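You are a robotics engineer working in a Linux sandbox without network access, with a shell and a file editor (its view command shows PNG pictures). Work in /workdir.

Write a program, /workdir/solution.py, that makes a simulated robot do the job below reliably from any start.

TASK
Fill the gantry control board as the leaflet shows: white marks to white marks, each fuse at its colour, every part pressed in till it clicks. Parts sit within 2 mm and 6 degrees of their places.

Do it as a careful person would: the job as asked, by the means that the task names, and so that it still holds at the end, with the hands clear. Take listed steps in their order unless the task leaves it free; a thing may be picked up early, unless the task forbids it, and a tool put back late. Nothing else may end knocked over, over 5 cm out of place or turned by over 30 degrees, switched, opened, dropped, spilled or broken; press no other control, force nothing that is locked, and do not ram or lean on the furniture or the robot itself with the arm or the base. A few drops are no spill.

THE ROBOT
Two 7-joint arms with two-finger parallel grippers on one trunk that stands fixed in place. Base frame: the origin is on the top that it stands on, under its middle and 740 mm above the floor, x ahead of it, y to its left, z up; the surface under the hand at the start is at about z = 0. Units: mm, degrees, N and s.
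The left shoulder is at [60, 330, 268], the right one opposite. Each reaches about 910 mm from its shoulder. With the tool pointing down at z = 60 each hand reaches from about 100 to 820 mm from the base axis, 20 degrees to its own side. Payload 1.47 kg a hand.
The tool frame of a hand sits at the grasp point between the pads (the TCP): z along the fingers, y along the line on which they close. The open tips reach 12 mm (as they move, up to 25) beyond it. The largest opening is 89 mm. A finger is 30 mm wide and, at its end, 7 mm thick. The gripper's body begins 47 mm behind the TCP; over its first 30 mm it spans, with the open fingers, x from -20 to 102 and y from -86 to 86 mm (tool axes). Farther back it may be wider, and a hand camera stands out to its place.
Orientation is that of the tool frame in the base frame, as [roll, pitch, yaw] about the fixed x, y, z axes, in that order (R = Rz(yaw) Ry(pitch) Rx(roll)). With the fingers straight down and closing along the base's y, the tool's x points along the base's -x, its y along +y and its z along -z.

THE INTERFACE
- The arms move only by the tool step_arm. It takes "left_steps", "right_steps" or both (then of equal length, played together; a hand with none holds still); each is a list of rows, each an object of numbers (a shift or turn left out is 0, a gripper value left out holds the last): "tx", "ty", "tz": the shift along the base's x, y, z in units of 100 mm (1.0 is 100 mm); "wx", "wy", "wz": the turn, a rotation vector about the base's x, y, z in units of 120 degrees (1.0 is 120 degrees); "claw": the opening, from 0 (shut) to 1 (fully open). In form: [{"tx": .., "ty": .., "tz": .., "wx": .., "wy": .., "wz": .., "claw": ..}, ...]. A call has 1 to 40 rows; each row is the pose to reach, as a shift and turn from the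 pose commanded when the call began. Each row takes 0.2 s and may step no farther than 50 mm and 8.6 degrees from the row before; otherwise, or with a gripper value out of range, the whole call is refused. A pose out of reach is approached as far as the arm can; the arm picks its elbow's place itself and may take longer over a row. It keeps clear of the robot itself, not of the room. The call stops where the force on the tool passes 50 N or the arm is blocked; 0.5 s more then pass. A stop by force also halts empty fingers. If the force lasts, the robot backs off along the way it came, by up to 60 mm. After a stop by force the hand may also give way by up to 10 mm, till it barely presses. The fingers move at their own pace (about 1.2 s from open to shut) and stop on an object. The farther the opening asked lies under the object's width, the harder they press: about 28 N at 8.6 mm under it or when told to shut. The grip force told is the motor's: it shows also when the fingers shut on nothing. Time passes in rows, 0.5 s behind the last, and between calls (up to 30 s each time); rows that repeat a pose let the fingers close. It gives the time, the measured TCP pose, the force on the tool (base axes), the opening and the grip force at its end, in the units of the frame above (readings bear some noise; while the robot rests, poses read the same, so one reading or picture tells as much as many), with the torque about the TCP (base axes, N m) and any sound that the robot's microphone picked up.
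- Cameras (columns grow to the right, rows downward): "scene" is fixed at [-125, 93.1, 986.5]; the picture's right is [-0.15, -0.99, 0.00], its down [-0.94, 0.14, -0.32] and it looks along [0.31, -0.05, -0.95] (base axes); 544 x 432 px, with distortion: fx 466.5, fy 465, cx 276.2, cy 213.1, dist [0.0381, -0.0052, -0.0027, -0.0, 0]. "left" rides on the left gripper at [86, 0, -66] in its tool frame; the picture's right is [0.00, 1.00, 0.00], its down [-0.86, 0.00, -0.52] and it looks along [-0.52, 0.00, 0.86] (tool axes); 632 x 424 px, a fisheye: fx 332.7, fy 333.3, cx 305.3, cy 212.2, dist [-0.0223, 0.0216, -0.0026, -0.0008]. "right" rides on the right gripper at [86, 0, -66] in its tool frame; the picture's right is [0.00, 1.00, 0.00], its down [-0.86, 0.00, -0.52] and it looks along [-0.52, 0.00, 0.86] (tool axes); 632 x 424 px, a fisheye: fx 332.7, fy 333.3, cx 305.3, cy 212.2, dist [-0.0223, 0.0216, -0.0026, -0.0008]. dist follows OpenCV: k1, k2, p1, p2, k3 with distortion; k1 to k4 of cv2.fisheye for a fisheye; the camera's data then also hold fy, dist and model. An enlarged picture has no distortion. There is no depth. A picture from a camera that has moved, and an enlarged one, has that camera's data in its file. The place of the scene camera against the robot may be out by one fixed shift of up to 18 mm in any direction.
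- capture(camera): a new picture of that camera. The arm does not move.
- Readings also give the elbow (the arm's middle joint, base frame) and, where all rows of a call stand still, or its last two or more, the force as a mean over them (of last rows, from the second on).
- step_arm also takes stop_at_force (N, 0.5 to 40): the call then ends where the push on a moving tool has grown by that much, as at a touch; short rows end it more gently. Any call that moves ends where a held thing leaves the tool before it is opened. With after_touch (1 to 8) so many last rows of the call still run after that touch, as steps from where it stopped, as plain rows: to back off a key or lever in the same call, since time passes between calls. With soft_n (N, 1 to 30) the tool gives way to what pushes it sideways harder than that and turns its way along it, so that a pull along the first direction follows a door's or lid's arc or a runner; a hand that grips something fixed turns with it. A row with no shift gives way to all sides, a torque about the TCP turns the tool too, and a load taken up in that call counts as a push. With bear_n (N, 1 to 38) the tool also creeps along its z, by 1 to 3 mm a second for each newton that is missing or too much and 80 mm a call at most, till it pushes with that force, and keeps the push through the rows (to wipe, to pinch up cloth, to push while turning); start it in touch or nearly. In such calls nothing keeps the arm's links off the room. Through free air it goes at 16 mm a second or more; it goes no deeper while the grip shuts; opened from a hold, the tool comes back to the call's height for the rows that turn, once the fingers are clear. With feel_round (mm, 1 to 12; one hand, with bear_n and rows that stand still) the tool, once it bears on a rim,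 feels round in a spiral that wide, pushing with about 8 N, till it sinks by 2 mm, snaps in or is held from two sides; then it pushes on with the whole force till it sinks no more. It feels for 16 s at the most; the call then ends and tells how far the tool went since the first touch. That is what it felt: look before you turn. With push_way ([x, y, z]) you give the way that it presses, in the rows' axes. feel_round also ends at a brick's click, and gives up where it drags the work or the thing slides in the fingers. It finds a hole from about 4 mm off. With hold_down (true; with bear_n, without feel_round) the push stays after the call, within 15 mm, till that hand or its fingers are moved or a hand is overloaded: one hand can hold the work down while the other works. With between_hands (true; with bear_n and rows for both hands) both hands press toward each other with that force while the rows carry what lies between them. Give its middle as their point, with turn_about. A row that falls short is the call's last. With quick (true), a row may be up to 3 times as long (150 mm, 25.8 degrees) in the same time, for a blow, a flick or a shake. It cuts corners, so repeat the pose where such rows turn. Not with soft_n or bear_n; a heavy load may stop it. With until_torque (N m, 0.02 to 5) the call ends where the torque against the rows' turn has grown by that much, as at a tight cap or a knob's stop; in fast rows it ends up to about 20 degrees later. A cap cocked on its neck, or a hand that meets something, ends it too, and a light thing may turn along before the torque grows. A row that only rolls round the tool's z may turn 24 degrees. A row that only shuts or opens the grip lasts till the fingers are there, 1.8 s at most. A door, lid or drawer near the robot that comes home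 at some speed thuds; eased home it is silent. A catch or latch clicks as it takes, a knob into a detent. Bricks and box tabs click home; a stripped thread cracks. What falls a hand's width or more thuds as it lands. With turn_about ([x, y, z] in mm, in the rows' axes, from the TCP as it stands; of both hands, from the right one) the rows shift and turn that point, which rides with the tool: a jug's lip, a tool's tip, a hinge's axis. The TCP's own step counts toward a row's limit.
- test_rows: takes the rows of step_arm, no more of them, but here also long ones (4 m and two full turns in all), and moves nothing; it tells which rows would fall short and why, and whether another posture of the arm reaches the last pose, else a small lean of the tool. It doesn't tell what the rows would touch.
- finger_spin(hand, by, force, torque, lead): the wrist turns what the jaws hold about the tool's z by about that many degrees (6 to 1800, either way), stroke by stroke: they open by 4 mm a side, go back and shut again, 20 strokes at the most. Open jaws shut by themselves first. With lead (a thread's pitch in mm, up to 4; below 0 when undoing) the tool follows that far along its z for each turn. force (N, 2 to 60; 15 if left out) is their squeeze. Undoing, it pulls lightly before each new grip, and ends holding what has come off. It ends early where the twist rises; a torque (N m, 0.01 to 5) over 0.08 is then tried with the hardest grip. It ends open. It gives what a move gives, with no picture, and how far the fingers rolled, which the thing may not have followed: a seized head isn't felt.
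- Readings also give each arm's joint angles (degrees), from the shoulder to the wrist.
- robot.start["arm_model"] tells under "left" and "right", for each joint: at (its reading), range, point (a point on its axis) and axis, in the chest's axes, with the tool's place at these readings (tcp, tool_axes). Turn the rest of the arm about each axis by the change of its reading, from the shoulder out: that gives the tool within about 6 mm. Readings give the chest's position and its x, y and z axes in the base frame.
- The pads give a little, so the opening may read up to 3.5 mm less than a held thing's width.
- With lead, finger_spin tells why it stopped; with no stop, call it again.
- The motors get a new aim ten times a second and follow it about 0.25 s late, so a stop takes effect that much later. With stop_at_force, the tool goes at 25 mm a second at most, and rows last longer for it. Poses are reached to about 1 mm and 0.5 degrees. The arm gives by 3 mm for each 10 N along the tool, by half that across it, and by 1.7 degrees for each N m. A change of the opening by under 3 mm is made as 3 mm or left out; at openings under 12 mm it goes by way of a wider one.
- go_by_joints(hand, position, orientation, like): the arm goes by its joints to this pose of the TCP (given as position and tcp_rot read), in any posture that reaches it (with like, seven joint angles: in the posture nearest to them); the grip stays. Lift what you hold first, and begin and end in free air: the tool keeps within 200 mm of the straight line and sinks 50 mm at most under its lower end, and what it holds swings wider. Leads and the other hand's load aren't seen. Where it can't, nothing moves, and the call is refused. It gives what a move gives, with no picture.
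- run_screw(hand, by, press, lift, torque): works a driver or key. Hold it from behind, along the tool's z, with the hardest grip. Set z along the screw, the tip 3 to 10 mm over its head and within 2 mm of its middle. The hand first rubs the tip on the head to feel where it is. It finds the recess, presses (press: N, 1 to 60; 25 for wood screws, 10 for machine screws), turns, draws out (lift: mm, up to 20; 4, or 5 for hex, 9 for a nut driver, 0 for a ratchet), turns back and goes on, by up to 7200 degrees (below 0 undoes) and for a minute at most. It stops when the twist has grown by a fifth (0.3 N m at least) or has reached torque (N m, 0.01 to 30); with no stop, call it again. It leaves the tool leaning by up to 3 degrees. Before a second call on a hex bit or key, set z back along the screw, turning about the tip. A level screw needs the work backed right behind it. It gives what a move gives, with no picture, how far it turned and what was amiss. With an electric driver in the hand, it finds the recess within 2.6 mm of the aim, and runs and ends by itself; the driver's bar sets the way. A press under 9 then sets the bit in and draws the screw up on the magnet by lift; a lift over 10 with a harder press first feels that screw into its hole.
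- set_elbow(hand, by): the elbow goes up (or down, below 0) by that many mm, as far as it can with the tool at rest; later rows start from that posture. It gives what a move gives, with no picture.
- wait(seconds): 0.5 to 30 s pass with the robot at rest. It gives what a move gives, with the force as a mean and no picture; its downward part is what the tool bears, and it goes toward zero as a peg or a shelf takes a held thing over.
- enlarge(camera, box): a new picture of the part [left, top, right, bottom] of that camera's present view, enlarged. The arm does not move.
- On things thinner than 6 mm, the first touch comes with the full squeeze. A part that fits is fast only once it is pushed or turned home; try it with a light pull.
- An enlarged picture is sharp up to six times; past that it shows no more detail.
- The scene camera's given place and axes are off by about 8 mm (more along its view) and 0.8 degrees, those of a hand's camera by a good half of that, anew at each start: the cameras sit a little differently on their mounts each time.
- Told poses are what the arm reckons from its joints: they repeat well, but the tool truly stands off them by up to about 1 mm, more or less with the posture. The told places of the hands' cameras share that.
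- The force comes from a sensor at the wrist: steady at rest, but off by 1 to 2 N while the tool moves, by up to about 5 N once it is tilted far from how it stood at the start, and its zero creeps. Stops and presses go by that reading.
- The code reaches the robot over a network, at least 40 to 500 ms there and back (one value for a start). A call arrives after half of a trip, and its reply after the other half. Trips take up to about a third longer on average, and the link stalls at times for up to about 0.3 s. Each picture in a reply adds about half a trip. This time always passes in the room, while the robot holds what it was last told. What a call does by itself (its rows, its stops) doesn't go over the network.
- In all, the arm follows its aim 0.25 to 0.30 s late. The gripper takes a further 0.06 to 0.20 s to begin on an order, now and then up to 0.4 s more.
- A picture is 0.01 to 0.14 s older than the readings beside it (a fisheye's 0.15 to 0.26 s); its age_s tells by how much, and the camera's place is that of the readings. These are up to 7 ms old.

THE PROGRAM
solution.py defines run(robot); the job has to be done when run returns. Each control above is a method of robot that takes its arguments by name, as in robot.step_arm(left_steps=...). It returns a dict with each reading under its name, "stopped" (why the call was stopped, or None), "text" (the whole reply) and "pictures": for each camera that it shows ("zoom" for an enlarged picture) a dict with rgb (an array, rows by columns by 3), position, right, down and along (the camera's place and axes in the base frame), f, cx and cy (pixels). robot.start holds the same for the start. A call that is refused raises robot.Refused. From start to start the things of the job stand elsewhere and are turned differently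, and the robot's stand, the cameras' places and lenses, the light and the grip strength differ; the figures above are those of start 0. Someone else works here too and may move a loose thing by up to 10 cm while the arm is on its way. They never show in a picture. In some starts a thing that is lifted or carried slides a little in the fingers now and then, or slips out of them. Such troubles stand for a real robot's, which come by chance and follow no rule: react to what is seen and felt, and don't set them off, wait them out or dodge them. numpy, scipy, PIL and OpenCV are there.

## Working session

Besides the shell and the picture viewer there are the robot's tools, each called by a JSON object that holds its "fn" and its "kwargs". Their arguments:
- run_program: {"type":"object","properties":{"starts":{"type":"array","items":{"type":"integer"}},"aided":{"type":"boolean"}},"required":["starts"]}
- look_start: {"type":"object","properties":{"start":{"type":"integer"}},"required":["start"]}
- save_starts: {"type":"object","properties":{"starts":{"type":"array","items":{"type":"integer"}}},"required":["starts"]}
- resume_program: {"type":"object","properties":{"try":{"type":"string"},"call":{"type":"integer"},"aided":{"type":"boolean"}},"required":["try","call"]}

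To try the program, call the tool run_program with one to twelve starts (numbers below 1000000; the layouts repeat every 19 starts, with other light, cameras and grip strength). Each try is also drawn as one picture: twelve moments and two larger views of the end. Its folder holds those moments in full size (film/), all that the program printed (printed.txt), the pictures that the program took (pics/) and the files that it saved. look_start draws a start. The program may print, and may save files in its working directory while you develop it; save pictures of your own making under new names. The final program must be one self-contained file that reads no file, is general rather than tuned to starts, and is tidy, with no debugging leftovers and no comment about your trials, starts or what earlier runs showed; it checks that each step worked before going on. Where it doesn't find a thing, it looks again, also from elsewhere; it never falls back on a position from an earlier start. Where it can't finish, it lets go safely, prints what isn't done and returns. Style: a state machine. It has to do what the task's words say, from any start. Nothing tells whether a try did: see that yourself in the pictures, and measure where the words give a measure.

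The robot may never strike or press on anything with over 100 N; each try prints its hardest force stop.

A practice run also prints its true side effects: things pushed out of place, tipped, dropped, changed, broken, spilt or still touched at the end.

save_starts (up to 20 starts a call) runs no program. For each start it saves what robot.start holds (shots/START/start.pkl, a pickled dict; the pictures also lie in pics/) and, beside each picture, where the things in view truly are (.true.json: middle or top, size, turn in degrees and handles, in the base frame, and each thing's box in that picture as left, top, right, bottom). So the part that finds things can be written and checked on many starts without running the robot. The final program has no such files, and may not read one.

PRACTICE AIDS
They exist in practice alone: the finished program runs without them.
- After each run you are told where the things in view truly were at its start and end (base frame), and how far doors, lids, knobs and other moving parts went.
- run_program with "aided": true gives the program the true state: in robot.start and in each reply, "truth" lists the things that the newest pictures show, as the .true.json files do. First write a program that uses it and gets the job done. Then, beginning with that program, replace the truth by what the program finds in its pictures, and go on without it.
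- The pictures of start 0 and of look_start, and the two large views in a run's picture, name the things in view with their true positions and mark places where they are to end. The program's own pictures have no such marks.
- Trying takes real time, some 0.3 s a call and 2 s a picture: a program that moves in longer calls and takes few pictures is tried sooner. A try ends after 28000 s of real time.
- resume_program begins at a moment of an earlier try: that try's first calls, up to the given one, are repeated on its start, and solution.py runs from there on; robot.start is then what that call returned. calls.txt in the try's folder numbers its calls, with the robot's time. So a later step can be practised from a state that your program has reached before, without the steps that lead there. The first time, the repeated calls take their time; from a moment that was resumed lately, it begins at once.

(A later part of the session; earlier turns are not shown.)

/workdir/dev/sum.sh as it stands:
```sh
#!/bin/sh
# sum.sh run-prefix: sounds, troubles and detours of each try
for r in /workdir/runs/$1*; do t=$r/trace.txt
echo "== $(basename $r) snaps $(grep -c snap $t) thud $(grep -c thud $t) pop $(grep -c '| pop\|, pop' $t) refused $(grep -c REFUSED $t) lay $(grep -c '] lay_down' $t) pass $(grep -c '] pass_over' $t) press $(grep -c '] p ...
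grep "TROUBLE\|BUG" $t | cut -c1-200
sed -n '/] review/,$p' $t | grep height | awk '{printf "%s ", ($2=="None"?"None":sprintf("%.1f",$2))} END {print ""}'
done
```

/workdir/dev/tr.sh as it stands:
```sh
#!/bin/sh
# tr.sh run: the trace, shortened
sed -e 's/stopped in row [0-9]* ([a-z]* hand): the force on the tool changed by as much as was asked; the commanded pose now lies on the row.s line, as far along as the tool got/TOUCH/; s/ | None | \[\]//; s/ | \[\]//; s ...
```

{"fn": "run_program", "kwargs": {"starts": [38,39,41,42,43,44,45,49,50,52,56,65]}}

```text
start 38: the program ran to its end; ended at 1048 s after 650 calls; force stops 0; side effects: none; picture: runs/031_start38/film.png
truly, at the start (base frame, mm): purple stepper driver middle [117.0, 226.0, 12.0], turned -151.0 degrees; green terminal block middle [575.0, -215.0, 12.0], turned 99.0 degrees; purple stepper driver middle [84.0, 151.0, 12.0], turned -47.0 degrees; green terminal block middle [249.0, -136.0, 12.0], turned 177.0 degrees; purple stepper driver middle [259.0, 252.0, 12.0], turned -65.0 degrees; green terminal block middle [399.0, -85.0, 7.0], turned 83.0 degrees; red fuse middle [149.0, -100.0, 3.0], turned 109.0 degrees; blue fuse middle [161.0, -231.0, 3.0], turned 3.0 degrees; yellow fuse middle [466.0, -212.0, 3.0], turned -87.0 degrees; black relay middle [344.0, 241.0, 18.0], turned -160.0 degrees; black relay middle [147.0, 31.0, 18.0], turned 35.0 degrees; blue processor module middle [403.0, -5.0, 10.0], turned -108.0 degrees; brown capacitor middle [410.0, -118.0, 9.0], turned -81.0 degrees; pink parts holder middle [335.0, -195.0, 8.0], turned -90.0 degrees; control board leaflet middle [569.0, 52.0, 133.0], turned -90.0 degrees; white puzzle piece middle [380.0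, -368.0, 16.0], turned 96.0 degrees
truly, at the end (base frame, mm): purple stepper driver middle [301.0, 29.0, 26.0], turned -91.0 degrees; green terminal block middle [351.0, 29.0, 27.0], turned -90.0 degrees; purple stepper driver middle [301.0, 77.0, 26.0], turned -89.0 degrees; green terminal block middle [351.0, 125.0, 26.0], turned -90.0 degrees; purple stepper driver middle [301.0, 125.0, 26.0], turned -90.0 degrees; green terminal block middle [351.0, 77.0, 26.0], turned -90.0 degrees; red fuse middle [245.0, 26.0, 24.0], turned -90.0 degrees; blue fuse middle [245.0, -4.0, 24.0], turned 90.0 degrees; yellow fuse middle [245.0, -34.0, 24.0], turned -90.0 degrees; black relay middle [247.0, 76.0, 32.0], turned -90.0 degrees; black relay middle [247.0, 128.0, 32.0], turned -90.0 degrees; blue processor module middle [317.0, -58.0, 24.0], turned -90.0 degrees; brown capacitor middle [327.0, -14.0, 34.0], turned -90.0 degrees; pink puzzle piece middle [340.0, -475.0, 16.0], turned 176.0 degrees; dark output flange middle [302.0, 550.0, 26.0], turned -80.0 degrees; white puzzle piece middle [380.0, -368.0, 16.0], turned 96.0 degrees
RELAY A: the left hand was stopped (left hand): the held thing left the tool; the commanded pose is now the measured one.
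All parts are seated.
time 1047.6 real 1279 seated 13

start 39: the program ran to its end; ended at 1108 s after 602 calls; force stops 0; side effects: none; picture: runs/031_start39/film.png
truly, at the start (base frame, mm): purple stepper driver middle [490.0, 310.0, 12.0], turned -59.0 degrees; green terminal block middle [263.0, 43.0, 7.0], turned -7.0 degrees; purple stepper driver middle [179.0, 215.0, 12.0], turned 16.0 degrees; green terminal block middle [504.0, 262.0, 12.0], turned 79.0 degrees; purple stepper driver middle [144.0, 394.0, 12.0], turned 19.0 degrees; green terminal block middle [273.0, -142.0, 12.0], turned 102.0 degrees; red fuse middle [219.0, 42.0, 3.0], turned 139.0 degrees; blue fuse middle [294.0, -18.0, 3.0], turned 7.0 degrees; yellow fuse middle [201.0, -121.0, 3.0], turned -80.0 degrees; black relay middle [327.0, 357.0, 18.0], turned 24.0 degrees; black relay middle [325.0, 470.0, 18.0], turned 13.0 degrees; blue processor module middle [224.0, 374.0, 10.0], turned 157.0 degrees; brown capacitor middle [256.0, -31.0, 9.0], turned -1.0 degrees; control board leaflet middle [630.0, 215.0, 133.0], turned -91.0 degrees; pink parts holder middle [385.0, -45.0, 8.0], turned -90.0 degrees; dark output flange middle [352.0, 700.0, 26.0], turned -80.0 degrees
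truly, at the end (base frame, mm): purple stepper driver middle [351.0, 179.0, 26.0], turned -90.0 degrees; green terminal block middle [401.0, 227.0, 26.0], turned -90.0 degrees; purple stepper driver middle [351.0, 275.0, 26.0], turned -90.0 degrees; green terminal block middle [401.0, 275.0, 26.0], turned -90.0 degrees; purple stepper driver middle [351.0, 226.0, 27.0], turned -90.0 degrees; green terminal block middle [401.0, 179.0, 26.0], turned -90.0 degrees; red fuse middle [295.0, 176.0, 24.0], turned 90.0 degrees; blue fuse middle [295.0, 146.0, 24.0], turned 90.0 degrees; yellow fuse middle [295.0, 116.0, 24.0], turned -90.0 degrees; black relay middle [297.0, 226.0, 32.0], turned -90.0 degrees; black relay middle [297.0, 278.0, 32.0], turned -90.0 degrees; blue processor module middle [367.0, 92.0, 24.0], turned -90.0 degrees; brown capacitor middle [377.0, 136.0, 34.0], turned -90.0 degrees; wooden puzzle frame middle [365.0, -490.0, 9.0], turned -90.0 degrees; pink puzzle piece middle [390.0, -325.0, 16.0], turned 176.0 degrees; red puzzle piece middle [280.0, -330.0, 16.0], turned 10.0 degrees
All parts are seated.
time 1108.1 real 1312 seated 13

start 41: the program ran to its end; ended at 4042 s after 2911 calls; force stops 0; side effects: none; picture: runs/031_start41/film.png
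truly, at the start (base frame, mm): purple stepper driver middle [442.0, 289.0, 12.0], turned -100.0 degrees; green terminal block middle [391.0, 22.0, 12.0], turned -139.0 degrees; purple stepper driver middle [124.0, 221.0, 12.0], turned 46.0 degrees; green terminal block middle [372.0, -113.0, 7.0], turned -177.0 degrees; purple stepper driver middle [183.0, 56.0, 12.0], turned -152.0 degrees; green terminal block middle [382.0, -160.0, 12.0], turned 168.0 degrees; red fuse middle [244.0, 48.0, 15.0], turned 84.0 degrees; blue fuse middle [434.0, -15.0, 3.0], turned -148.0 degrees; yellow fuse middle [237.0, -132.0, 10.0], turned 159.0 degrees; black relay middle [370.0, 276.0, 18.0], turned -155.0 degrees; black relay middle [184.0, 131.0, 18.0], turned 30.0 degrees; blue processor module middle [28.0, 139.0, 10.0], turned 153.0 degrees; brown capacitor middle [406.0, -267.0, 9.0], turned -91.0 degrees; control board leaflet middle [579.0, 35.0, 133.0], turned -90.0 degrees; dark output flange middle [302.0, 550.0, 26.0], turned -80.0 degrees; pink parts holder middle [215.0, -232.0, 8.0], turned -64.0 degrees
truly, at the end (base frame, mm): purple stepper driver middle [301.0, 77.0, 26.0], turned -90.0 degrees; green terminal block middle [351.0, 125.0, 26.0], turned -89.0 degrees; purple stepper driver middle [301.0, 125.0, 26.0], turned -90.0 degrees; green terminal block middle [351.0, 77.0, 26.0], turned -90.0 degrees; purple stepper driver middle [301.0, 29.0, 26.0], turned -90.0 degrees; green terminal block middle [326.0, 36.0, 19.0], turned 31.0 degrees; red fuse middle [302.0, 50.0, 15.0], turned -161.0 degrees; blue fuse middle [245.0, -4.0, 24.0], turned -90.0 degrees; yellow fuse middle [245.0, -34.0, 24.0], turned -90.0 degrees; black relay middle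 [247.0, 76.0, 32.0], turned -90.0 degrees; black relay middle [247.0, 128.0, 32.0], turned -90.0 degrees; blue processor module middle [317.0, -58.0, 24.0], turned -90.0 degrees; brown capacitor middle [327.0, -14.0, 34.0], turned -90.0 degrees; pink puzzle piece middle [340.0, -475.0, 16.0], turned 176.0 degrees; dark output flange middle [302.0, 550.0, 26.0], turned -80.0 degrees; white puzzle piece middle [380.0, -368.0, 16.0], turned 96.0 degrees
: the fingers have no room round the red fuse.
10 A: the fingers have no room round the red fuse.
10 A: the fingers have no room round the red fuse.
10 A: the fingers have no room round the red fuse.
10 A: the fingers have no room round the red fuse.
10 A: the fingers have no room round the red fuse.
10 A: the fingers have no room round the red fuse.
10 A: the fingers have no room round the red fuse.
10 A: the fingers have no room round the red fuse.
10 A: the fingers have no room round the red fuse.
10 A: the fingers have no room round the red fuse.
10 A: the fingers have no room round the red fuse.
10 A: the fingers have no room round the red fuse.
10 A: the fingers have no room round the red fuse.
10 A: the fingers have no room round the red fuse.
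10 A: the fingers have no room round the red fuse.
10 A: the fingers have no room round the red fuse.
10 A: the fingers have no room round the red fuse.
10 A: the fingers have no room round the red fuse.
10 A: the fingers have no room round the red fuse.
10 A: the fingers have no room round the red fuse.
10 A: the fingers have no room round the red fuse.
10 A: the fingers have no room round the red fuse.
10 A: the fingers have no room round the red fuse.
10 A: the fingers have no room round the red fuse.
10 A: the fingers have no room round the red fuse.
10 A: the fingers have no room round the red fuse.
10 A: the fingers have no room round the red fuse.
10 A: the fingers have no room round the red fuse.
10 A: the fingers have no room round the red fuse.
10 A: the fingers have no room round the red fuse.
10 A: the fingers have no room round the red fuse.
10 A: the fingers have no room round the red fuse.
10 A: the fingers have no room round the red fuse.
10 A: the fingers have no room round the red fuse.
10 A: the fingers have no room round the red fuse.
10 A: the fingers have no room round the red fuse.
10 A: the fingers have no room round the red fuse.
10 A: the fingers have no room round the red fuse.
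10 A: the fingers have no room round the red fuse.
10 A: the fingers have no room round the red fuse.
10 A: the fingers have no room round the red fuse.
10 A: the fingers have no room round the red fuse.
10 A: the fingers have no room round the red fuse.
10 A: the fingers have no room round the red fuse.
10 A: the fingers have no room round the red fuse.
10 A: the fingers have no room round the red fuse.
10 A: the fingers have no room round the red fuse.
Not done: MOTOR Z, 10 A
time 4041.6 real 4788 seated 11

start 42: the program ran to its end; ended at 935 s after 581 calls; force stops 0; side effects: none; picture: runs/031_start42/film.png
truly, at the start (base frame, mm): purple stepper driver middle [368.0, 275.0, 12.0], turned -123.0 degrees; green terminal block middle [449.0, -266.0, 12.0], turned 97.0 degrees; purple stepper driver middle [424.0, 258.0, 12.0], turned 77.0 degrees; green terminal block middle [403.0, -23.0, 7.0], turned 89.0 degrees; purple stepper driver middle [167.0, 234.0, 12.0], turned 119.0 degrees; green terminal block middle [426.0, -159.0, 12.0], turned -113.0 degrees; red fuse middle [132.0, 13.0, 3.0], turned 177.0 degrees; blue fuse middle [246.0, -140.0, 3.0], turned 121.0 degrees; yellow fuse middle [153.0, -71.0, 3.0], turned -120.0 degrees; black relay middle [301.0, 215.0, 18.0], turned 177.0 degrees; black relay middle [239.0, 209.0, 18.0], turned -5.0 degrees; blue processor module middle [483.0, 329.0, 10.0], turned 140.0 degrees; brown capacitor middle [438.0, -80.0, 9.0], turned 39.0 degrees; control board leaflet middle [577.0, 33.0, 133.0], turned -90.0 degrees; pink parts holder middle [335.0, -195.0, 8.0], turned -90.0 degrees; dark output flange middle [302.0, 550.0, 26.0], turned -80.0 degrees
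truly, at the end (base frame, mm): purple stepper driver middle [301.0, 77.0, 26.0], turned -90.0 degrees; green terminal block middle [351.0, 125.0, 26.0], turned -90.0 degrees; purple stepper driver middle [301.0, 29.0, 26.0], turned -90.0 degrees; green terminal block middle [351.0, 29.0, 26.0], turned -90.0 degrees; purple stepper driver middle [301.0, 125.0, 26.0], turned -90.0 degrees; green terminal block middle [351.0, 77.0, 26.0], turned -90.0 degrees; red fuse middle [245.0, 26.0, 24.0], turned -90.0 degrees; blue fuse middle [245.0, -4.0, 24.0], turned -90.0 degrees; yellow fuse middle [245.0, -34.0, 24.0], turned -90.0 degrees; black relay middle [247.0, 76.0, 32.0], turned -90.0 degrees; black relay middle [247.0, 128.0, 32.0], turned -90.0 degrees; blue processor module middle [317.0, -58.0, 24.0], turned -90.0 degrees; brown capacitor middle [327.0, -14.0, 34.0], turned -90.0 degrees; pink puzzle piece middle [340.0, -475.0, 16.0], turned 176.0 degrees; dark output flange middle [302.0, 550.0, 26.0], turned -80.0 degrees; white puzzle piece middle [380.0, -368.0, 16.0], turned 96.0 degrees
All parts are seated.
time 935.0 real 1206 seated 13

start 43: the program ran to its end; ended at 1153 s after 647 calls; force stops 0; side effects: none; picture: runs/031_start43/film.png
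truly, at the start (base frame, mm): purple stepper driver middle [355.0, 313.0, 12.0], turned -16.0 degrees; green terminal block middle [442.0, -41.0, 12.0], turned -24.0 degrees; purple stepper driver middle [193.0, 296.0, 12.0], turned 165.0 degrees; green terminal block middle [201.0, -116.0, 12.0], turned -103.0 degrees; purple stepper driver middle [399.0, -84.0, 12.0], turned 90.0 degrees; green terminal block middle [122.0, 57.0, 12.0], turned -170.0 degrees; red fuse middle [327.0, -95.0, 5.0], turned 90.0 degrees; blue fuse middle [191.0, -156.0, 3.0], turned 145.0 degrees; yellow fuse middle [435.0, -153.0, 3.0], turned -3.0 degrees; black relay middle [418.0, 97.0, 18.0], turned -18.0 degrees; black relay middle [233.0, 235.0, 18.0], turned 97.0 degrees; blue processor module middle [113.0, -19.0, 10.0], turned 125.0 degrees; brown capacitor middle [423.0, 35.0, 9.0], turned -162.0 degrees; pink parts holder middle [388.0, -232.0, 8.0], turned -84.0 degrees; control board leaflet middle [573.0, 78.0, 133.0], turned -92.0 degrees; white puzzle piece middle [380.0, -368.0, 16.0], turned 96.0 degrees
truly, at the end (base frame, mm): purple stepper driver middle [301.0, 125.0, 26.0], turned -90.0 degrees; green terminal block middle [351.0, 29.0, 26.0], turned -90.0 degrees; purple stepper driver middle [301.0, 77.0, 26.0], turned -90.0 degrees; green terminal block middle [351.0, 77.0, 27.0], turned -89.0 degrees; purple stepper driver middle [301.0, 29.0, 26.0], turned -90.0 degrees; green terminal block middle [351.0, 125.0, 26.0], turned -91.0 degrees; red fuse middle [245.0, 26.0, 24.0], turned -90.0 degrees; blue fuse middle [245.0, -4.0, 24.0], turned -90.0 degrees; yellow fuse middle [245.0, -34.0, 24.0], turned -90.0 degrees; black relay middle [247.0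, 127.0, 32.0], turned -90.0 degrees; black relay middle [247.0, 76.0, 32.0], turned -90.0 degrees; blue processor module middle [317.0, -58.0, 24.0], turned -90.0 degrees; brown capacitor middle [327.0, -14.0, 34.0], turned -90.0 degrees; pink puzzle piece middle [340.0, -475.0, 16.0], turned 176.0 degrees; dark output flange middle [302.0, 550.0, 26.0], turned -80.0 degrees; white puzzle piece middle [380.0, -368.0, 16.0], turned 96.0 degrees
All parts are seated.
time 1152.8 real 1423 seated 13

start 44: the program ran to its end; ended at 994 s after 687 calls; force stops 0; side effects: none; picture: runs/031_start44/film.png
truly, at the start (base frame, mm): purple stepper driver middle [275.0, 260.0, 12.0], turned 58.0 degrees; green terminal block middle [176.0, -150.0, 12.0], turned 30.0 degrees; purple stepper driver middle [377.0, 206.0, 12.0], turned -88.0 degrees; green terminal block middle [132.0, -108.0, 12.0], turned 116.0 degrees; purple stepper driver middle [302.0, 203.0, 12.0], turned 92.0 degrees; green terminal block middle [324.0, -305.0, 12.0], turned 42.0 degrees; red fuse middle [387.0, -124.0, 12.0], turned -158.0 degrees; blue fuse middle [413.0, -202.0, 3.0], turned 91.0 degrees; yellow fuse middle [412.0, -168.0, 3.0], turned -62.0 degrees; black relay middle [154.0, 27.0, 18.0], turned -21.0 degrees; black relay middle [198.0, -81.0, 18.0], turned 177.0 degrees; blue processor module middle [541.0, 209.0, 10.0], turned 106.0 degrees; brown capacitor middle [419.0, -38.0, 9.0], turned -120.0 degrees; control board leaflet middle [550.0, -50.0, 133.0], turned -93.0 degrees; pink parts holder middle [333.0, -192.0, 8.0], turned -91.0 degrees; white puzzle piece middle [380.0, -368.0, 16.0], turned 96.0 degrees
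truly, at the end (base frame, mm): purple stepper driver middle [301.0, 125.0, 26.0], turned -90.0 degrees; green terminal block middle [351.0, 77.0, 27.0], turned -90.0 degrees; purple stepper driver middle [301.0, 77.0, 26.0], turned -90.0 degrees; green terminal block middle [351.0, 125.0, 26.0], turned -89.0 degrees; purple stepper driver middle [301.0, 29.0, 26.0], turned -90.0 degrees; green terminal block middle [351.0, 29.0, 26.0], turned -89.0 degrees; red fuse middle [245.0, 26.0, 24.0], turned -90.0 degrees; blue fuse middle [245.0, -4.0, 24.0], turned -90.0 degrees; yellow fuse middle [245.0, -34.0, 24.0], turned -90.0 degrees; black relay middle [247.0, 128.0, 32.0], turned -89.0 degrees; black relay middle [247.0, 76.0, 32.0], turned -89.0 degrees; blue processor module middle [317.0, -58.0, 25.0], turned -90.0 degrees; brown capacitor middle [327.0, -14.0, 34.0], turned -90.0 degrees; pink puzzle piece middle [340.0, -475.0, 16.0], turned 176.0 degrees; dark output flange middle [302.0, 550.0, 26.0], turned -80.0 degrees; white puzzle piece middle [380.0, -368.0, 16.0], turned 96.0 degrees
All parts are seated.
time 994.2 real 1298 seated 13

start 45: the program ran to its end; ended at 1027 s after 648 calls; force stops 0; side effects: none; picture: runs/031_start45/film.png
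truly, at the start (base frame, mm): purple stepper driver middle [276.0, 221.0, 12.0], turned -140.0 degrees; green terminal block middle [291.0, -161.0, 12.0], turned 135.0 degrees; purple stepper driver middle [470.0, 6.0, 12.0], turned -80.0 degrees; green terminal block middle [236.0, -298.0, 12.0], turned -48.0 degrees; purple stepper driver middle [206.0, 307.0, 12.0], turned -68.0 degrees; green terminal block middle [475.0, -43.0, 12.0], turned 38.0 degrees; red fuse middle [511.0, -202.0, 3.0], turned -121.0 degrees; blue fuse middle [449.0, -230.0, 3.0], turned 100.0 degrees; yellow fuse middle [307.0, -258.0, 3.0], turned 178.0 degrees; black relay middle [360.0, 256.0, 18.0], turned 98.0 degrees; black relay middle [221.0, 237.0, 18.0], turned -107.0 degrees; blue processor module middle [337.0, 363.0, 10.0], turned -145.0 degrees; brown capacitor middle [218.0, -111.0, 9.0], turned 179.0 degrees; pink parts holder middle [385.0, -195.0, 8.0], turned -90.0 degrees; white puzzle piece middle [430.0, -368.0, 16.0], turned 96.0 degrees; green puzzle piece middle [295.0, -368.0, 16.0], turned -8.0 degrees
truly, at the end (base frame, mm): purple stepper driver middle [351.0, 29.0, 26.0], turned -90.0 degrees; green terminal block middle [401.0, 125.0, 26.0], turned -90.0 degrees; purple stepper driver middle [351.0, 77.0, 26.0], turned -90.0 degrees; green terminal block middle [401.0, 77.0, 26.0], turned -90.0 degrees; purple stepper driver middle [351.0, 125.0, 26.0], turned -90.0 degrees; green terminal block middle [401.0, 29.0, 26.0], turned -90.0 degrees; red fuse middle [295.0, 26.0, 24.0], turned -90.0 degrees; blue fuse middle [295.0, -4.0, 24.0], turned -90.0 degrees; yellow fuse middle [295.0, -34.0, 24.0], turned -90.0 degrees; black relay middle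 [297.0, 128.0, 32.0], turned -90.0 degrees; black relay middle [297.0, 76.0, 32.0], turned -90.0 degrees; blue processor module middle [367.0, -58.0, 24.0], turned -90.0 degrees; brown capacitor middle [377.0, -14.0, 34.0], turned -90.0 degrees; dark output flange middle [352.0, 550.0, 26.0], turned -80.0 degrees; pink puzzle piece middle [390.0, -475.0, 16.0], turned 176.0 degrees; red puzzle piece middle [280.0, -480.0, 16.0], turned 10.0 degrees
All parts are seated.
time 1027.1 real 1296 seated 13

start 49: the program ran to its end; ended at 957 s after 666 calls; force stops 1, the hardest at 50 N; side effects: none; picture: runs/031_start49/film.png
truly, at the start (base frame, mm): purple stepper driver middle [354.0, 202.0, 12.0], turned -26.0 degrees; green terminal block middle [474.0, -51.0, 12.0], turned -173.0 degrees; purple stepper driver middle [503.0, 283.0, 12.0], turned -67.0 degrees; green terminal block middle [491.0, -273.0, 12.0], turned 93.0 degrees; purple stepper driver middle [247.0, -29.0, 12.0], turned -146.0 degrees; green terminal block middle [396.0, -304.0, 12.0], turned 160.0 degrees; red fuse middle [480.0, -141.0, 3.0], turned -176.0 degrees; blue fuse middle [545.0, -214.0, 3.0], turned 23.0 degrees; yellow fuse middle [375.0, -194.0, 19.0], turned -88.0 degrees; black relay middle [179.0, 64.0, 18.0], turned 93.0 degrees; black relay middle [113.0, 258.0, 18.0], turned -75.0 degrees; blue processor module middle [223.0, 299.0, 10.0], turned 61.0 degrees; brown capacitor middle [233.0, 1.0, 9.0], turned 60.0 degrees; control board leaflet middle [619.0, 42.0, 133.0], turned -91.0 degrees; white puzzle piece middle [430.0, -368.0, 16.0], turned 96.0 degrees; pink parts holder middle [399.0, -185.0, 8.0], turned -88.0 degrees
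truly, at the end (base frame, mm): purple stepper driver middle [351.0, 77.0, 26.0], turned -90.0 degrees; green terminal block middle [401.0, 125.0, 26.0], turned -90.0 degrees; purple stepper driver middle [351.0, 125.0, 26.0], turned -90.0 degrees; green terminal block middle [401.0, 29.0, 26.0], turned -90.0 degrees; purple stepper driver middle [351.0, 29.0, 26.0], turned -89.0 degrees; green terminal block middle [401.0, 77.0, 26.0], turned -89.0 degrees; red fuse middle [295.0, 26.0, 24.0], turned 90.0 degrees; blue fuse middle [295.0, -4.0, 24.0], turned -90.0 degrees; yellow fuse middle [295.0, -34.0, 24.0], turned -90.0 degrees; black relay middle [297.0, 76.0, 32.0], turned -90.0 degrees; black relay middle [297.0, 128.0, 32.0], turned -90.0 degrees; blue processor module middle [367.0, -58.0, 25.0], turned -90.0 degrees; brown capacitor middle [377.0, -14.0, 34.0], turned -90.0 degrees; dark output flange middle [352.0, 550.0, 26.0], turned -80.0 degrees; pink puzzle piece middle [390.0, -475.0, 16.0], turned 176.0 degrees; red puzzle piece middle [280.0, -480.0, 16.0], turned 10.0 degrees
MOTOR Z: the right hand was stopped in row 5 (right hand): the held thing left the tool; the commanded pose is now the measured one.
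2200 uF: the right hand ends 3 mm from its aim.
All parts are seated.
time 956.8 real 1286 seated 13

start 50: the program ran to its end; ended at 627 s after 326 calls; force stops 0; side effects: none; picture: runs/031_start50/film.png
truly, at the start (base frame, mm): purple stepper driver middle [361.0, 370.0, 12.0], turned 34.0 degrees; green terminal block middle [92.0, 123.0, 12.0], turned -109.0 degrees; purple stepper driver middle [234.0, 372.0, 12.0], turned -178.0 degrees; green terminal block middle [79.0, 232.0, 12.0], turned 113.0 degrees; purple stepper driver middle [322.0, 439.0, 12.0], turned 77.0 degrees; green terminal block middle [143.0, 65.0, 7.0], turned -80.0 degrees; red fuse middle [300.0, 58.0, 7.0], turned 92.0 degrees; blue fuse middle [345.0, 81.0, 3.0], turned -89.0 degrees; yellow fuse middle [235.0, -22.0, 3.0], turned 36.0 degrees; black relay middle [314.0, 379.0, 18.0], turned 16.0 degrees; black relay middle [278.0, 496.0, 18.0], turned 35.0 degrees; blue processor module middle [54.0, 448.0, 10.0], turned 133.0 degrees; brown capacitor middle [116.0, -93.0, 9.0], turned 114.0 degrees; control board leaflet middle [504.0, 207.0, 133.0], turned -88.0 degrees; white puzzle piece middle [330.0, -218.0, 16.0], turned 96.0 degrees; pink parts holder middle [175.0, -41.0, 8.0], turned -65.0 degrees
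truly, at the end (base frame, mm): purple stepper driver middle [251.0, 275.0, 26.0], turned -90.0 degrees; green terminal block middle [301.0, 275.0, 26.0], turned -90.0 degrees; purple stepper driver middle [251.0, 179.0, 26.0], turned -89.0 degrees; green terminal block middle [301.0, 227.0, 26.0], turned -90.0 degrees; purple stepper driver middle [251.0, 227.0, 26.0], turned -90.0 degrees; green terminal block middle [143.0, 65.0, 7.0], turned -80.0 degrees; red fuse middle [300.0, 58.0, 7.0], turned 92.0 degrees; blue fuse middle [345.0, 81.0, 3.0], turned -89.0 degrees; yellow fuse middle [235.0, -22.0, 3.0], turned 36.0 degrees; black relay middle [314.0, 379.0, 18.0], turned 16.0 degrees; black relay middle [278.0, 496.0, 18.0], turned 35.0 degrees; blue processor module middle [267.0, 92.0, 24.0], turned -90.0 degrees; brown capacitor middle [116.0, -93.0, 9.0], turned 114.0 degrees; control board leaflet middle [504.0, 207.0, 133.0], turned -88.0 degrees; pink parts holder middle [175.0, -41.0, 8.0], turned -65.0 degrees; dark output flange middle [252.0, 700.0, 26.0], turned -80.0 degrees
313. 378.  17.].
RELAY B: the left camera cannot be turned on [313. 378.  17.].
RELAY B: the left camera cannot be turned on [313. 378.  17.].
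RELAY B: the left camera cannot be turned on [313. 378.  17.].
RELAY B: the left camera cannot be turned on [313. 378.  17.].
RELAY B: the left camera cannot be turned on [313. 378.  17.].
RELAY B: the left camera cannot be turned on [313. 378.  17.].
RELAY B: the left camera cannot be turned on [313. 378.  17.].
RELAY B: the left camera cannot be turned on [313. 378.  17.].
RELAY B: the left camera cannot be turned on [313. 378.  17.].
RELAY B: the left camera cannot be turned on [313. 378.  17.].
RELAY B: the left camera cannot be turned on [313. 378.  17.].
RELAY B: the left camera cannot be turned on [313. 378.  17.].
RELAY B: the left camera cannot be turned on [313. 378.  17.].
RELAY B: the left camera cannot be turned on [313. 378.  17.].
RELAY B: the left camera cannot be turned on [313. 378.  17.].
RELAY B: the left camera cannot be turned on [313. 378.  17.].
RELAY B: the left camera cannot be turned on [313. 378.  17.].
RELAY B: the left camera cannot be turned on [313. 378.  17.].
RELAY B: the left camera cannot be turned on [313. 378.  17.].
RELAY B: the left camera cannot be turned on [313. 378.  17.].
RELAY B: the left camera cannot be turned on [313. 378.  17.].
RELAY B: the left camera cannot be turned on [313. 378.  17.].
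RELAY B: the left camera cannot be turned on [313. 378.  17.].
RELAY B: the left camera cannot be turned on [313. 378.  17.].
RELAY B: the left camera cannot be turned on [313. 378.  17.].
RELAY B: the left camera cannot be turned on [313. 378.  17.].
RELAY B: the left camera cannot be turned on [313. 378.  17.].
RELAY B: the left camera cannot be turned on [313. 378.  17.].
RELAY B: the left camera cannot be turned on [313. 378.  17.].
RELAY B: the left camera cannot be turned on [313. 378.  17.].
RELAY B: the left camera cannot be turned on [313. 378.  17.].
RELAY B: the left camera cannot be turned on [313. 378.  17.].
RELAY B: the left camera cannot be turned on [313. 378.  17.].
RELAY B: the left camera cannot be turned on [313. 378.  17.].
RELAY B: the left camera cannot be turned on [313. 378.  17.].
RELAY B: the left camera cannot be turned on [313. 378.  17.].
Finish: the right hand has no free way to [ 366. -441.  318.].
Not done: PROCESSOR, DRIVER X, DRIVER Y, DRIVER Z, MOTOR X, MOTOR Y, MOTOR Z, 2200 uF, 20 A, 15 A, 10 A, RELAY A, RELAY B
time 626.9 real 2071 seated 0

start 52: the program ran to its end; ended at 803 s after 556 calls; force stops 0; side effects: none; picture: runs/031_start52/film.png
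truly, at the start (base frame, mm): purple stepper driver middle [290.0, 300.0, 12.0], turned 122.0 degrees; green terminal block middle [385.0, -107.0, 12.0], turned -46.0 degrees; purple stepper driver middle [196.0, 135.0, 12.0], turned -40.0 degrees; green terminal block middle [489.0, -269.0, 12.0], turned -50.0 degrees; purple stepper driver middle [403.0, 250.0, 12.0], turned -115.0 degrees; green terminal block middle [459.0, -65.0, 12.0], turned -29.0 degrees; red fuse middle [300.0, -148.0, 3.0], turned 171.0 degrees; blue fuse middle [259.0, -240.0, 3.0], turned -24.0 degrees; yellow fuse middle [386.0, -298.0, 3.0], turned -99.0 degrees; black relay middle [171.0, 83.0, 18.0], turned -145.0 degrees; black relay middle [420.0, 313.0, 18.0], turned 136.0 degrees; blue processor module middle [481.0, 34.0, 10.0], turned -132.0 degrees; brown capacitor middle [490.0, -221.0, 9.0], turned 141.0 degrees; control board leaflet middle [630.0, 51.0, 133.0], turned -91.0 degrees; pink parts holder middle [385.0, -195.0, 8.0], turned -90.0 degrees; green puzzle piece middle [295.0, -368.0, 16.0], turned -8.0 degrees
truly, at the end (base frame, mm): purple stepper driver middle [351.0, 77.0, 26.0], turned -90.0 degrees; green terminal block middle [401.0, 125.0, 26.0], turned -90.0 degrees; purple stepper driver middle [351.0, 125.0, 26.0], turned -89.0 degrees; green terminal block middle [401.0, 29.0, 26.0], turned -90.0 degrees; purple stepper driver middle [351.0, 29.0, 26.0], turned -90.0 degrees; green terminal block middle [401.0, 77.0, 26.0], turned -90.0 degrees; red fuse middle [295.0, 26.0, 24.0], turned 90.0 degrees; blue fuse middle [295.0, -4.0, 24.0], turned -90.0 degrees; yellow fuse middle [295.0, -34.0, 24.0], turned -90.0 degrees; black relay middle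 [297.0, 128.0, 32.0], turned -90.0 degrees; black relay middle [297.0, 76.0, 32.0], turned -90.0 degrees; blue processor module middle [367.0, -58.0, 24.0], turned -90.0 degrees; brown capacitor middle [377.0, -14.0, 34.0], turned -90.0 degrees; dark output flange middle [352.0, 550.0, 26.0], turned -80.0 degrees; pink puzzle piece middle [390.0, -475.0, 16.0], turned 176.0 degrees; red puzzle piece middle [280.0, -480.0, 16.0], turned 10.0 degrees
All parts are seated.
time 802.6 real 1100 seated 13

start 56: the program ran to its end; ended at 1137 s after 788 calls; force stops 0; side effects: none; picture: runs/031_start56/film.png
truly, at the start (base frame, mm): purple stepper driver middle [177.0, 349.0, 12.0], turned -52.0 degrees; green terminal block middle [187.0, -49.0, 12.0], turned -104.0 degrees; purple stepper driver middle [408.0, 443.0, 12.0], turned 10.0 degrees; green terminal block middle [172.0, 81.0, 12.0], turned 130.0 degrees; purple stepper driver middle [204.0, 167.0, 12.0], turned 4.0 degrees; green terminal block middle [464.0, -120.0, 12.0], turned -53.0 degrees; red fuse middle [216.0, 9.0, 3.0], turned 142.0 degrees; blue fuse middle [330.0, -31.0, 9.0], turned -31.0 degrees; yellow fuse middle [314.0, -110.0, 3.0], turned 143.0 degrees; black relay middle [229.0, 318.0, 18.0], turned -4.0 degrees; black relay middle [340.0, 401.0, 18.0], turned -38.0 degrees; blue processor module middle [153.0, 426.0, 10.0], turned -107.0 degrees; brown capacitor middle [491.0, 78.0, 9.0], turned 56.0 degrees; control board leaflet middle [604.0, 89.0, 133.0], turned -90.0 degrees; pink parts holder middle [385.0, -95.0, 8.0], turned -90.0 degrees; teal lobed disc middle [246.0, 596.0, 5.0], turned -58.0 degrees
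truly, at the end (base frame, mm): purple stepper driver middle [351.0, 129.0, 26.0], turned -90.0 degrees; green terminal block middle [401.0, 225.0, 26.0], turned -90.0 degrees; purple stepper driver middle [351.0, 225.0, 26.0], turned -90.0 degrees; green terminal block middle [401.0, 177.0, 26.0], turned -90.0 degrees; purple stepper driver middle [351.0, 177.0, 26.0], turned -90.0 degrees; green terminal block middle [401.0, 129.0, 26.0], turned -90.0 degrees; red fuse middle [295.0, 126.0, 24.0], turned -90.0 degrees; blue fuse middle [295.0, 96.0, 24.0], turned -90.0 degrees; yellow fuse middle [295.0, 66.0, 24.0], turned -90.0 degrees; black relay middle [297.0, 228.0, 32.0], turned -90.0 degrees; black relay middle [297.0, 176.0, 32.0], turned -90.0 degrees; blue processor module middle [367.0, 42.0, 24.0], turned -90.0 degrees; brown capacitor middle [377.0, 86.0, 34.0], turned -90.0 degrees; pink puzzle piece middle [390.0, -375.0, 16.0], turned 176.0 degrees; wooden puzzle frame middle [365.0, -540.0, 9.0], turned -90.0 degrees; red puzzle piece middle [280.0, -380.0, 16.0], turned 10.0 degrees
Survey: the board is not in sight.
20 A: the right fingers met something 14 mm early.
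20 A: the right fingers met something 13 mm early.
15 A: the right fingers met something 4 mm early.
15 A: the right fingers met something 4 mm early.
15 A: the left fingers met something 4 mm early.
15 A: the left fingers met something 4 mm early.
All parts are seated.
time 1137.2 real 1499 seated 13

start 65: the program ran to its end; ended at 992 s after 665 calls; force stops 0; side effects: none; picture: runs/031_start65/film.png
truly, at the start (base frame, mm): purple stepper driver middle [334.0, 371.0, 12.0], turned 17.0 degrees; green terminal block middle [560.0, -120.0, 12.0], turned -26.0 degrees; purple stepper driver middle [183.0, 269.0, 12.0], turned -90.0 degrees; green terminal block middle [240.0, 47.0, 12.0], turned -63.0 degrees; purple stepper driver middle [245.0, 354.0, 12.0], turned 112.0 degrees; green terminal block middle [466.0, 145.0, 12.0], turned 179.0 degrees; red fuse middle [401.0, 76.0, 15.0], turned 108.0 degrees; blue fuse middle [338.0, 61.0, 8.0], turned 90.0 degrees; yellow fuse middle [461.0, 87.0, 3.0], turned 17.0 degrees; black relay middle [319.0, 431.0, 18.0], turned 30.0 degrees; black relay middle [150.0, 402.0, 18.0], turned -94.0 degrees; blue processor module middle [434.0, 384.0, 10.0], turned -53.0 degrees; brown capacitor middle [202.0, -56.0, 9.0], turned 170.0 degrees; control board leaflet middle [607.0, 128.0, 133.0], turned -89.0 degrees; pink parts holder middle [385.0, -45.0, 8.0], turned -90.0 degrees; dark output flange middle [352.0, 700.0, 26.0], turned -80.0 degrees
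truly, at the end (base frame, mm): purple stepper driver middle [351.0, 275.0, 26.0], turned -90.0 degrees; green terminal block middle [401.0, 179.0, 26.0], turned -90.0 degrees; purple stepper driver middle [351.0, 179.0, 26.0], turned -90.0 degrees; green terminal block middle [401.0, 275.0, 26.0], turned -90.0 degrees; purple stepper driver middle [351.0, 227.0, 26.0], turned -90.0 degrees; green terminal block middle [401.0, 227.0, 26.0], turned -90.0 degrees; red fuse middle [295.0, 176.0, 24.0], turned 90.0 degrees; blue fuse middle [295.0, 146.0, 24.0], turned 90.0 degrees; yellow fuse middle [295.0, 116.0, 24.0], turned -90.0 degrees; black relay middle [297.0, 226.0, 32.0], turned -90.0 degrees; black relay middle [297.0, 279.0, 33.0], turned -90.0 degrees; blue processor module middle [367.0, 92.0, 24.0], turned -89.0 degrees; brown capacitor middle [377.0, 136.0, 34.0], turned -90.0 degrees; wooden puzzle frame middle [365.0, -490.0, 9.0], turned -90.0 degrees; pink puzzle piece middle [390.0, -325.0, 16.0], turned 176.0 degrees; red puzzle piece middle [280.0, -330.0, 16.0], turned 10.0 degrees
All parts are seated.
time 991.8 real 1267 seated 13
```

```bash
cd /workdir; dev/sum.sh 031 | awk '!s[$0]++' | cut -c1-170; dev/tr.sh 031_start50 | grep -v "{} pos" | grep -m1 -B22 -A25 "TROUBLE" | cut -c1-260
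```

```text
== 031_start38 snaps 13 thud 0 pop 0 refused 2 lay 1 pass 5 press 0 search 1 survey 1 review 1 bears 13
  TROUBLE the left hand was stopped (left hand): the held thing left the tool; the commanded pose is now the measured one
0.4 1.0 0.6 1.1 None 0.5 0.6 0.5 1.1 0.9 0.8 0.7 0.5 0.6 
== 031_start39 snaps 13 thud 0 pop 0 refused 0 lay 0 pass 5 press 1 search 0 survey 1 review 1 bears 14
1.0 0.6 None 0.8 1.0 0.6 0.5 0.6 0.6 0.3 0.5 None 0.1 0.6 0.5 
== 031_start41 snaps 11 thud 0 pop 0 refused 0 lay 2 pass 9 press 1 search 4 survey 25 review 5 bears 12
  TROUBLE the right hand was stopped (right hand): the held thing left the tool; the commanded pose is now the measured one
  TROUBLE the right hand ends 9 mm from its aim
  TROUBLE the left fingers shut to 0 mm and not on the terminal block
  TROUBLE the terminal block has slid in the right hand
  TROUBLE the capacitor has slid in the right hand
  TROUBLE the right hand was stopped in row 5 (right hand): the held thing left the tool; the commanded pose is now the measured one
  TROUBLE the fingers have no room round the red fuse
0.7 0.9 0.9 0.8 None 0.5 0.5 0.2 0.5 1.2 0.4 0.2 0.5 0.9 0.9 0.9 0.4 0.5 0.0 0.1 -0.2 0.4 0.3 0.6 0.9 0.7 0.7 0.3 0.5 0.6 0.3 -0.2 0.4 0.1 0.7 0.8 0.8 0.9 None 0.5 0.5 -0
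== 031_start42 snaps 13 thud 0 pop 0 refused 0 lay 0 pass 5 press 0 search 0 survey 1 review 1 bears 13
1.0 0.9 0.6 0.3 0.5 0.5 0.5 0.7 0.5 0.5 0.6 0.4 0.1 
== 031_start43 snaps 13 thud 0 pop 0 refused 0 lay 2 pass 4 press 0 search 0 survey 2 review 1 bears 13
0.8 0.9 0.4 0.6 None 0.6 0.7 0.3 0.7 0.3 0.2 0.2 0.7 0.1 
== 031_start44 snaps 13 thud 0 pop 0 refused 1 lay 4 pass 4 press 0 search 1 survey 1 review 1 bears 13
1.4 0.8 0.6 0.8 0.5 0.7 0.5 0.9 1.0 0.8 0.2 0.4 0.1 
== 031_start45 snaps 13 thud 0 pop 0 refused 0 lay 2 pass 4 press 0 search 1 survey 1 review 1 bears 13
0.8 0.9 0.7 0.8 0.6 0.5 0.6 0.4 0.3 0.4 0.5 0.4 0.3 
== 031_start49 snaps 13 thud 0 pop 0 refused 1 lay 1 pass 4 press 3 search 2 survey 1 review 1 bears 15
  TROUBLE the right hand ends 3 mm from its aim
1.2 0.7 1.2 0.9 0.4 0.5 0.7 -0.2 0.1 0.7 0.6 0.4 0.3 
== 031_start50 snaps 6 thud 0 pop 0 refused 13 lay 1 pass 0 press 0 search 6 survey 81 review 5 bears 8
  TROUBLE the right hand ends 10 mm from its aim
  TROUBLE the left camera cannot be turned on [142.  64.   7.]
  TROUBLE the right camera cannot be turned on [115. -94.   9.]
  TROUBLE the right camera cannot be turned on [234. -23.   3.]
  TROUBLE the left camera cannot be turned on [345.  80.   3.]
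  TROUBLE the left camera cannot be turned on [299.  57.   3.]
  TROUBLE the fingers have no room round the relay
  TROUBLE the left camera cannot be turned on [313. 378.  17.]
  TROUBLE the left camera cannot be turned on [266.  92.  23.]
  BUG Traceback (most recent call last):
  TROUBLE the left camera cannot be turned on [251. 275.  25.]
  TROUBLE the left camera cannot be turned on [251. 227.  25.]
  TROUBLE the left camera cannot be turned on [251. 179.  25.]
  TROUBLE the left camera cannot be turned on [301. 275.  26.]
  TROUBLE the left camera cannot be turned on [301. 227.  26.]

== 031_start52 snaps 13 thud 0 pop 0 refused 1 lay 0 pass 4 press 0 search 0 survey 1 review 1 bears 13
0.8 0.9 0.5 1.0 0.5 0.6 0.6 0.8 0.6 0.1 0.7 0.5 0.1 
== 031_start56 snaps 13 thud 0 pop 0 refused 0 lay 3 pass 4 press 0 search 1 survey 2 review 1 bears 13
  TROUBLE the board is not in sight
  TROUBLE the right fingers met something 14 mm early
  TROUBLE the right fingers met something 13 mm early
  TROUBLE the right fingers met something 4 mm early
  TROUBLE the left fingers met something 4 mm early
0.9 0.7 0.9 0.3 0.5 None -0.1 0.7 1.2 0.6 0.3 0.6 0.5 0.3 
== 031_start65 snaps 13 thud 0 pop 0 refused 0 lay 3 pass 4 press 0 search 1 survey 1 review 1 bears 13
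0.6 1.3 0.5 0.7 0.5 0.5 0.4 None 0.2 0.1 0.3 None 0.4 1.5 0.2 
 REFUSED go_by_joints left it found no way there; n from [356.4 491.7 319.5] [-42. -27. 10. 126. 4. 82. -48.] to [366.03 441.32 318.21] [-20. -30. 0. 130. 0. 80. -44.]
 REFUSED go_by_joints left it found no way there; n from [356.4 491.7 319.5] [-42. -27. 10. 126. 4. 82. -48.] to [362. 466.67 320.04] [-31. -28. 5. 128. 2. 81. -46.]
 REFUSED go_by_joints left it found no way there; n from [361.1 467.1 319.9] [-42. -29. 13. 128. 6. 81. -51.] to [366.03 441.32 318.21] [-20. -30. 0. 130. 0. 80. -44.]
 REFUSED go_by_joints left it found no way there; n from [361.1 467.1 319.9] [-42. -29. 13. 128. 6. 81. -51.] to [363.49 453.93 320.81] [-31. -30. 7. 129. 3. 81. -48.]
 REFUSED go_by_joints left it found no way there; n from [363.8 454.6 320.3] [-40. -30. 14. 129. 7. 81. -51.] to [366.03 441.32 318.21] [-20. -30. 0. 130. 0. 80. -44.]
 REFUSED go_by_joints left it found no way there; n from [363.8 454.6 320.3] [-40. -30. 14. 129. 7. 81. -51.] to [364.15 447.88 320.9] [-30. -30. 7. 130. 3. 80. -48.]
 REFUSED go_by_joints left it found no way there; n from [363.9 448.7 320.3] [-40. -31. 14. 129. 7. 81. -51.] to [366.03 441.32 318.21] [-20. -30. 0. 130. 0. 80. -44.]
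 REFUSED go_by_joints right it found no way there; n from [361.3 -155.6 356.8] [29. -25. 1. 120. 0. 85. 122.] to [301.2 242.95 68.49] [71. 73. -0. 26. -8. 103. -20.]
 held#49 terminal block worth 0.52 sup 0.84 moved [-0.01 -0.24 -0.01] turned [0.03 -0.01 0.05]
 goal [301.31 242.99 50.55] from here [-8.27 0.2 -16.4 -0.09 0.12 -0.02] hold0 w13 +13 z[0. -0.41 -0.91] x[-0. 0.91 -0.41] tip[0.23 5.87 5.78] A149
 held#50 terminal block worth 0.52 sup 0.81 moved [0.08 -0.22 0.02] turned [-0. 0.03 0.08]
 goal [300.94 242.97 50.75] from here [-5.6 0.26 -11.24 -0.1 0.16 0.] hold0 w13 +13 z[-0. -0.41 -0.91] x[-0. 0.91 -0.41] tip[0.22 5.81 5.83] A149
 #270 right {'bear_n': 28, 'push_way': [-0.0, -0.0, -1.0], 'feel_round': 3} pos [300.7, 243.4, 56.0] F [0.6, 2.1, 9.6] w 12.7 g 27.8
 held#51 terminal block worth 0.53 sup 0.83 moved [0. -0.2 -0.04] turned [-0.05 -0.08 0.12]
 goal [301.12 242.85 50.61] from here [-5.58 0.46 -11.29 0.02 -0.02 -0.01] hold0 w13 +13 z[-0. -0.41 -0.91] x[-0. 0.91 -0.41] tip[0.2 5.78 5.8] A149
 #276 right {'bear_n': 28, 'push_way': [-0.0, -0.0, -1.0], 'feel_round': 3} pos [301.0, 243.5, 56.9] F [-1.2, -3.7, 9.7] w 12.7 g 28.0
 held#52 terminal block worth 0.52 sup 0.82 moved [0.03 -0.21 -0.03] turned [-0.02 -0.02 0.1]
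 goal [301.47 242.78 50.57] from here [-5.12 0.04 -11.43 0.11 0.05 -0.06] hold0 w13 +13 z[-0. -0.41 -0.91] x[-0. 0.91 -0.41] tip[0.2 5.74 5.79] A152
 #282 right {'bear_n': 34, 'push_way': [-0.0, -0.0, -1.0], 'feel_round': 3} pos [300.8, 242.8, 50.7] F [-0.9, 1.1, 12.7] w 12.7 g 28.2 | None | snap
[S60 c282 t=518 real=672] release MOTOR Y
 test: right hand would fall short: row 2, 3 (row 2: the arm is stretched; short by 12.0 mm and 0.0 degrees; no clear posture reaches the last pose from here; it does with the tool turned by [15.0, 0.0, 0.0] degrees about the base axes)
 test: right hand would fall short: row 1, 2, 3 (row 1: the arm is stretched; short by 4.0 mm and 1.0 degrees; no clear posture reaches the last pose from here; it does with the tool turned by [15.0, 0.0, 0.0] degrees about the base axes)
 TROUBLE the right hand ends 10 mm from its aim
[S61 c287 t=523 real=676] recover MOTOR Y
[S62 c287 t=523 real=676] verify MOTOR Y
 height#53 0.5683227088210883
[S63 c289 t=525 real=679] choose MOTOR Y
[S64 c289 t=525 real=679] locate MOTOR Z
 TROUBLE the left camera cannot be turned on [142. 64. 7.]
[S65 c290 t=529 real=683] recover MOTOR Z
[S66 c290 t=529 real=683] locate MOTOR Z
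 TROUBLE the left camera cannot be turned on [142. 64. 7.]
[S67 c290 t=529 real=683] recover MOTOR Z
[S68 c290 t=529 real=683] locate MOTOR Z
 TROUBLE the left camera cannot be turned on [142. 64. 7.]
[S69 c290 t=529 real=684] recover MOTOR Z
[S70 c290 t=529 real=684] locate MOTOR Z
 TROUBLE the left camera cannot be turned on [142. 64. 7.]
[S71 c290 t=529 real=685] recover MOTOR Z
[S72 c290 t=529 real=685] locate MOTOR Z
 TROUBLE the left camera cannot be turned on [142. 64. 7.]
[S73 c290 t=529 real=685] recover MOTOR Z
[S74 c290 t=529 real=685] locate MOTOR Z
 TROUBLE the left camera cannot be turned on [142. 64. 7.]
[S75 c290 t=529 real=686] recover MOTOR Z
[S76 c290 t=529 real=686] locate MOTOR Z
 TROUBLE the left camera cannot be turned on [142. 64. 7.]
[S77 c290 t=529 real=686] recover MOTOR Z
```

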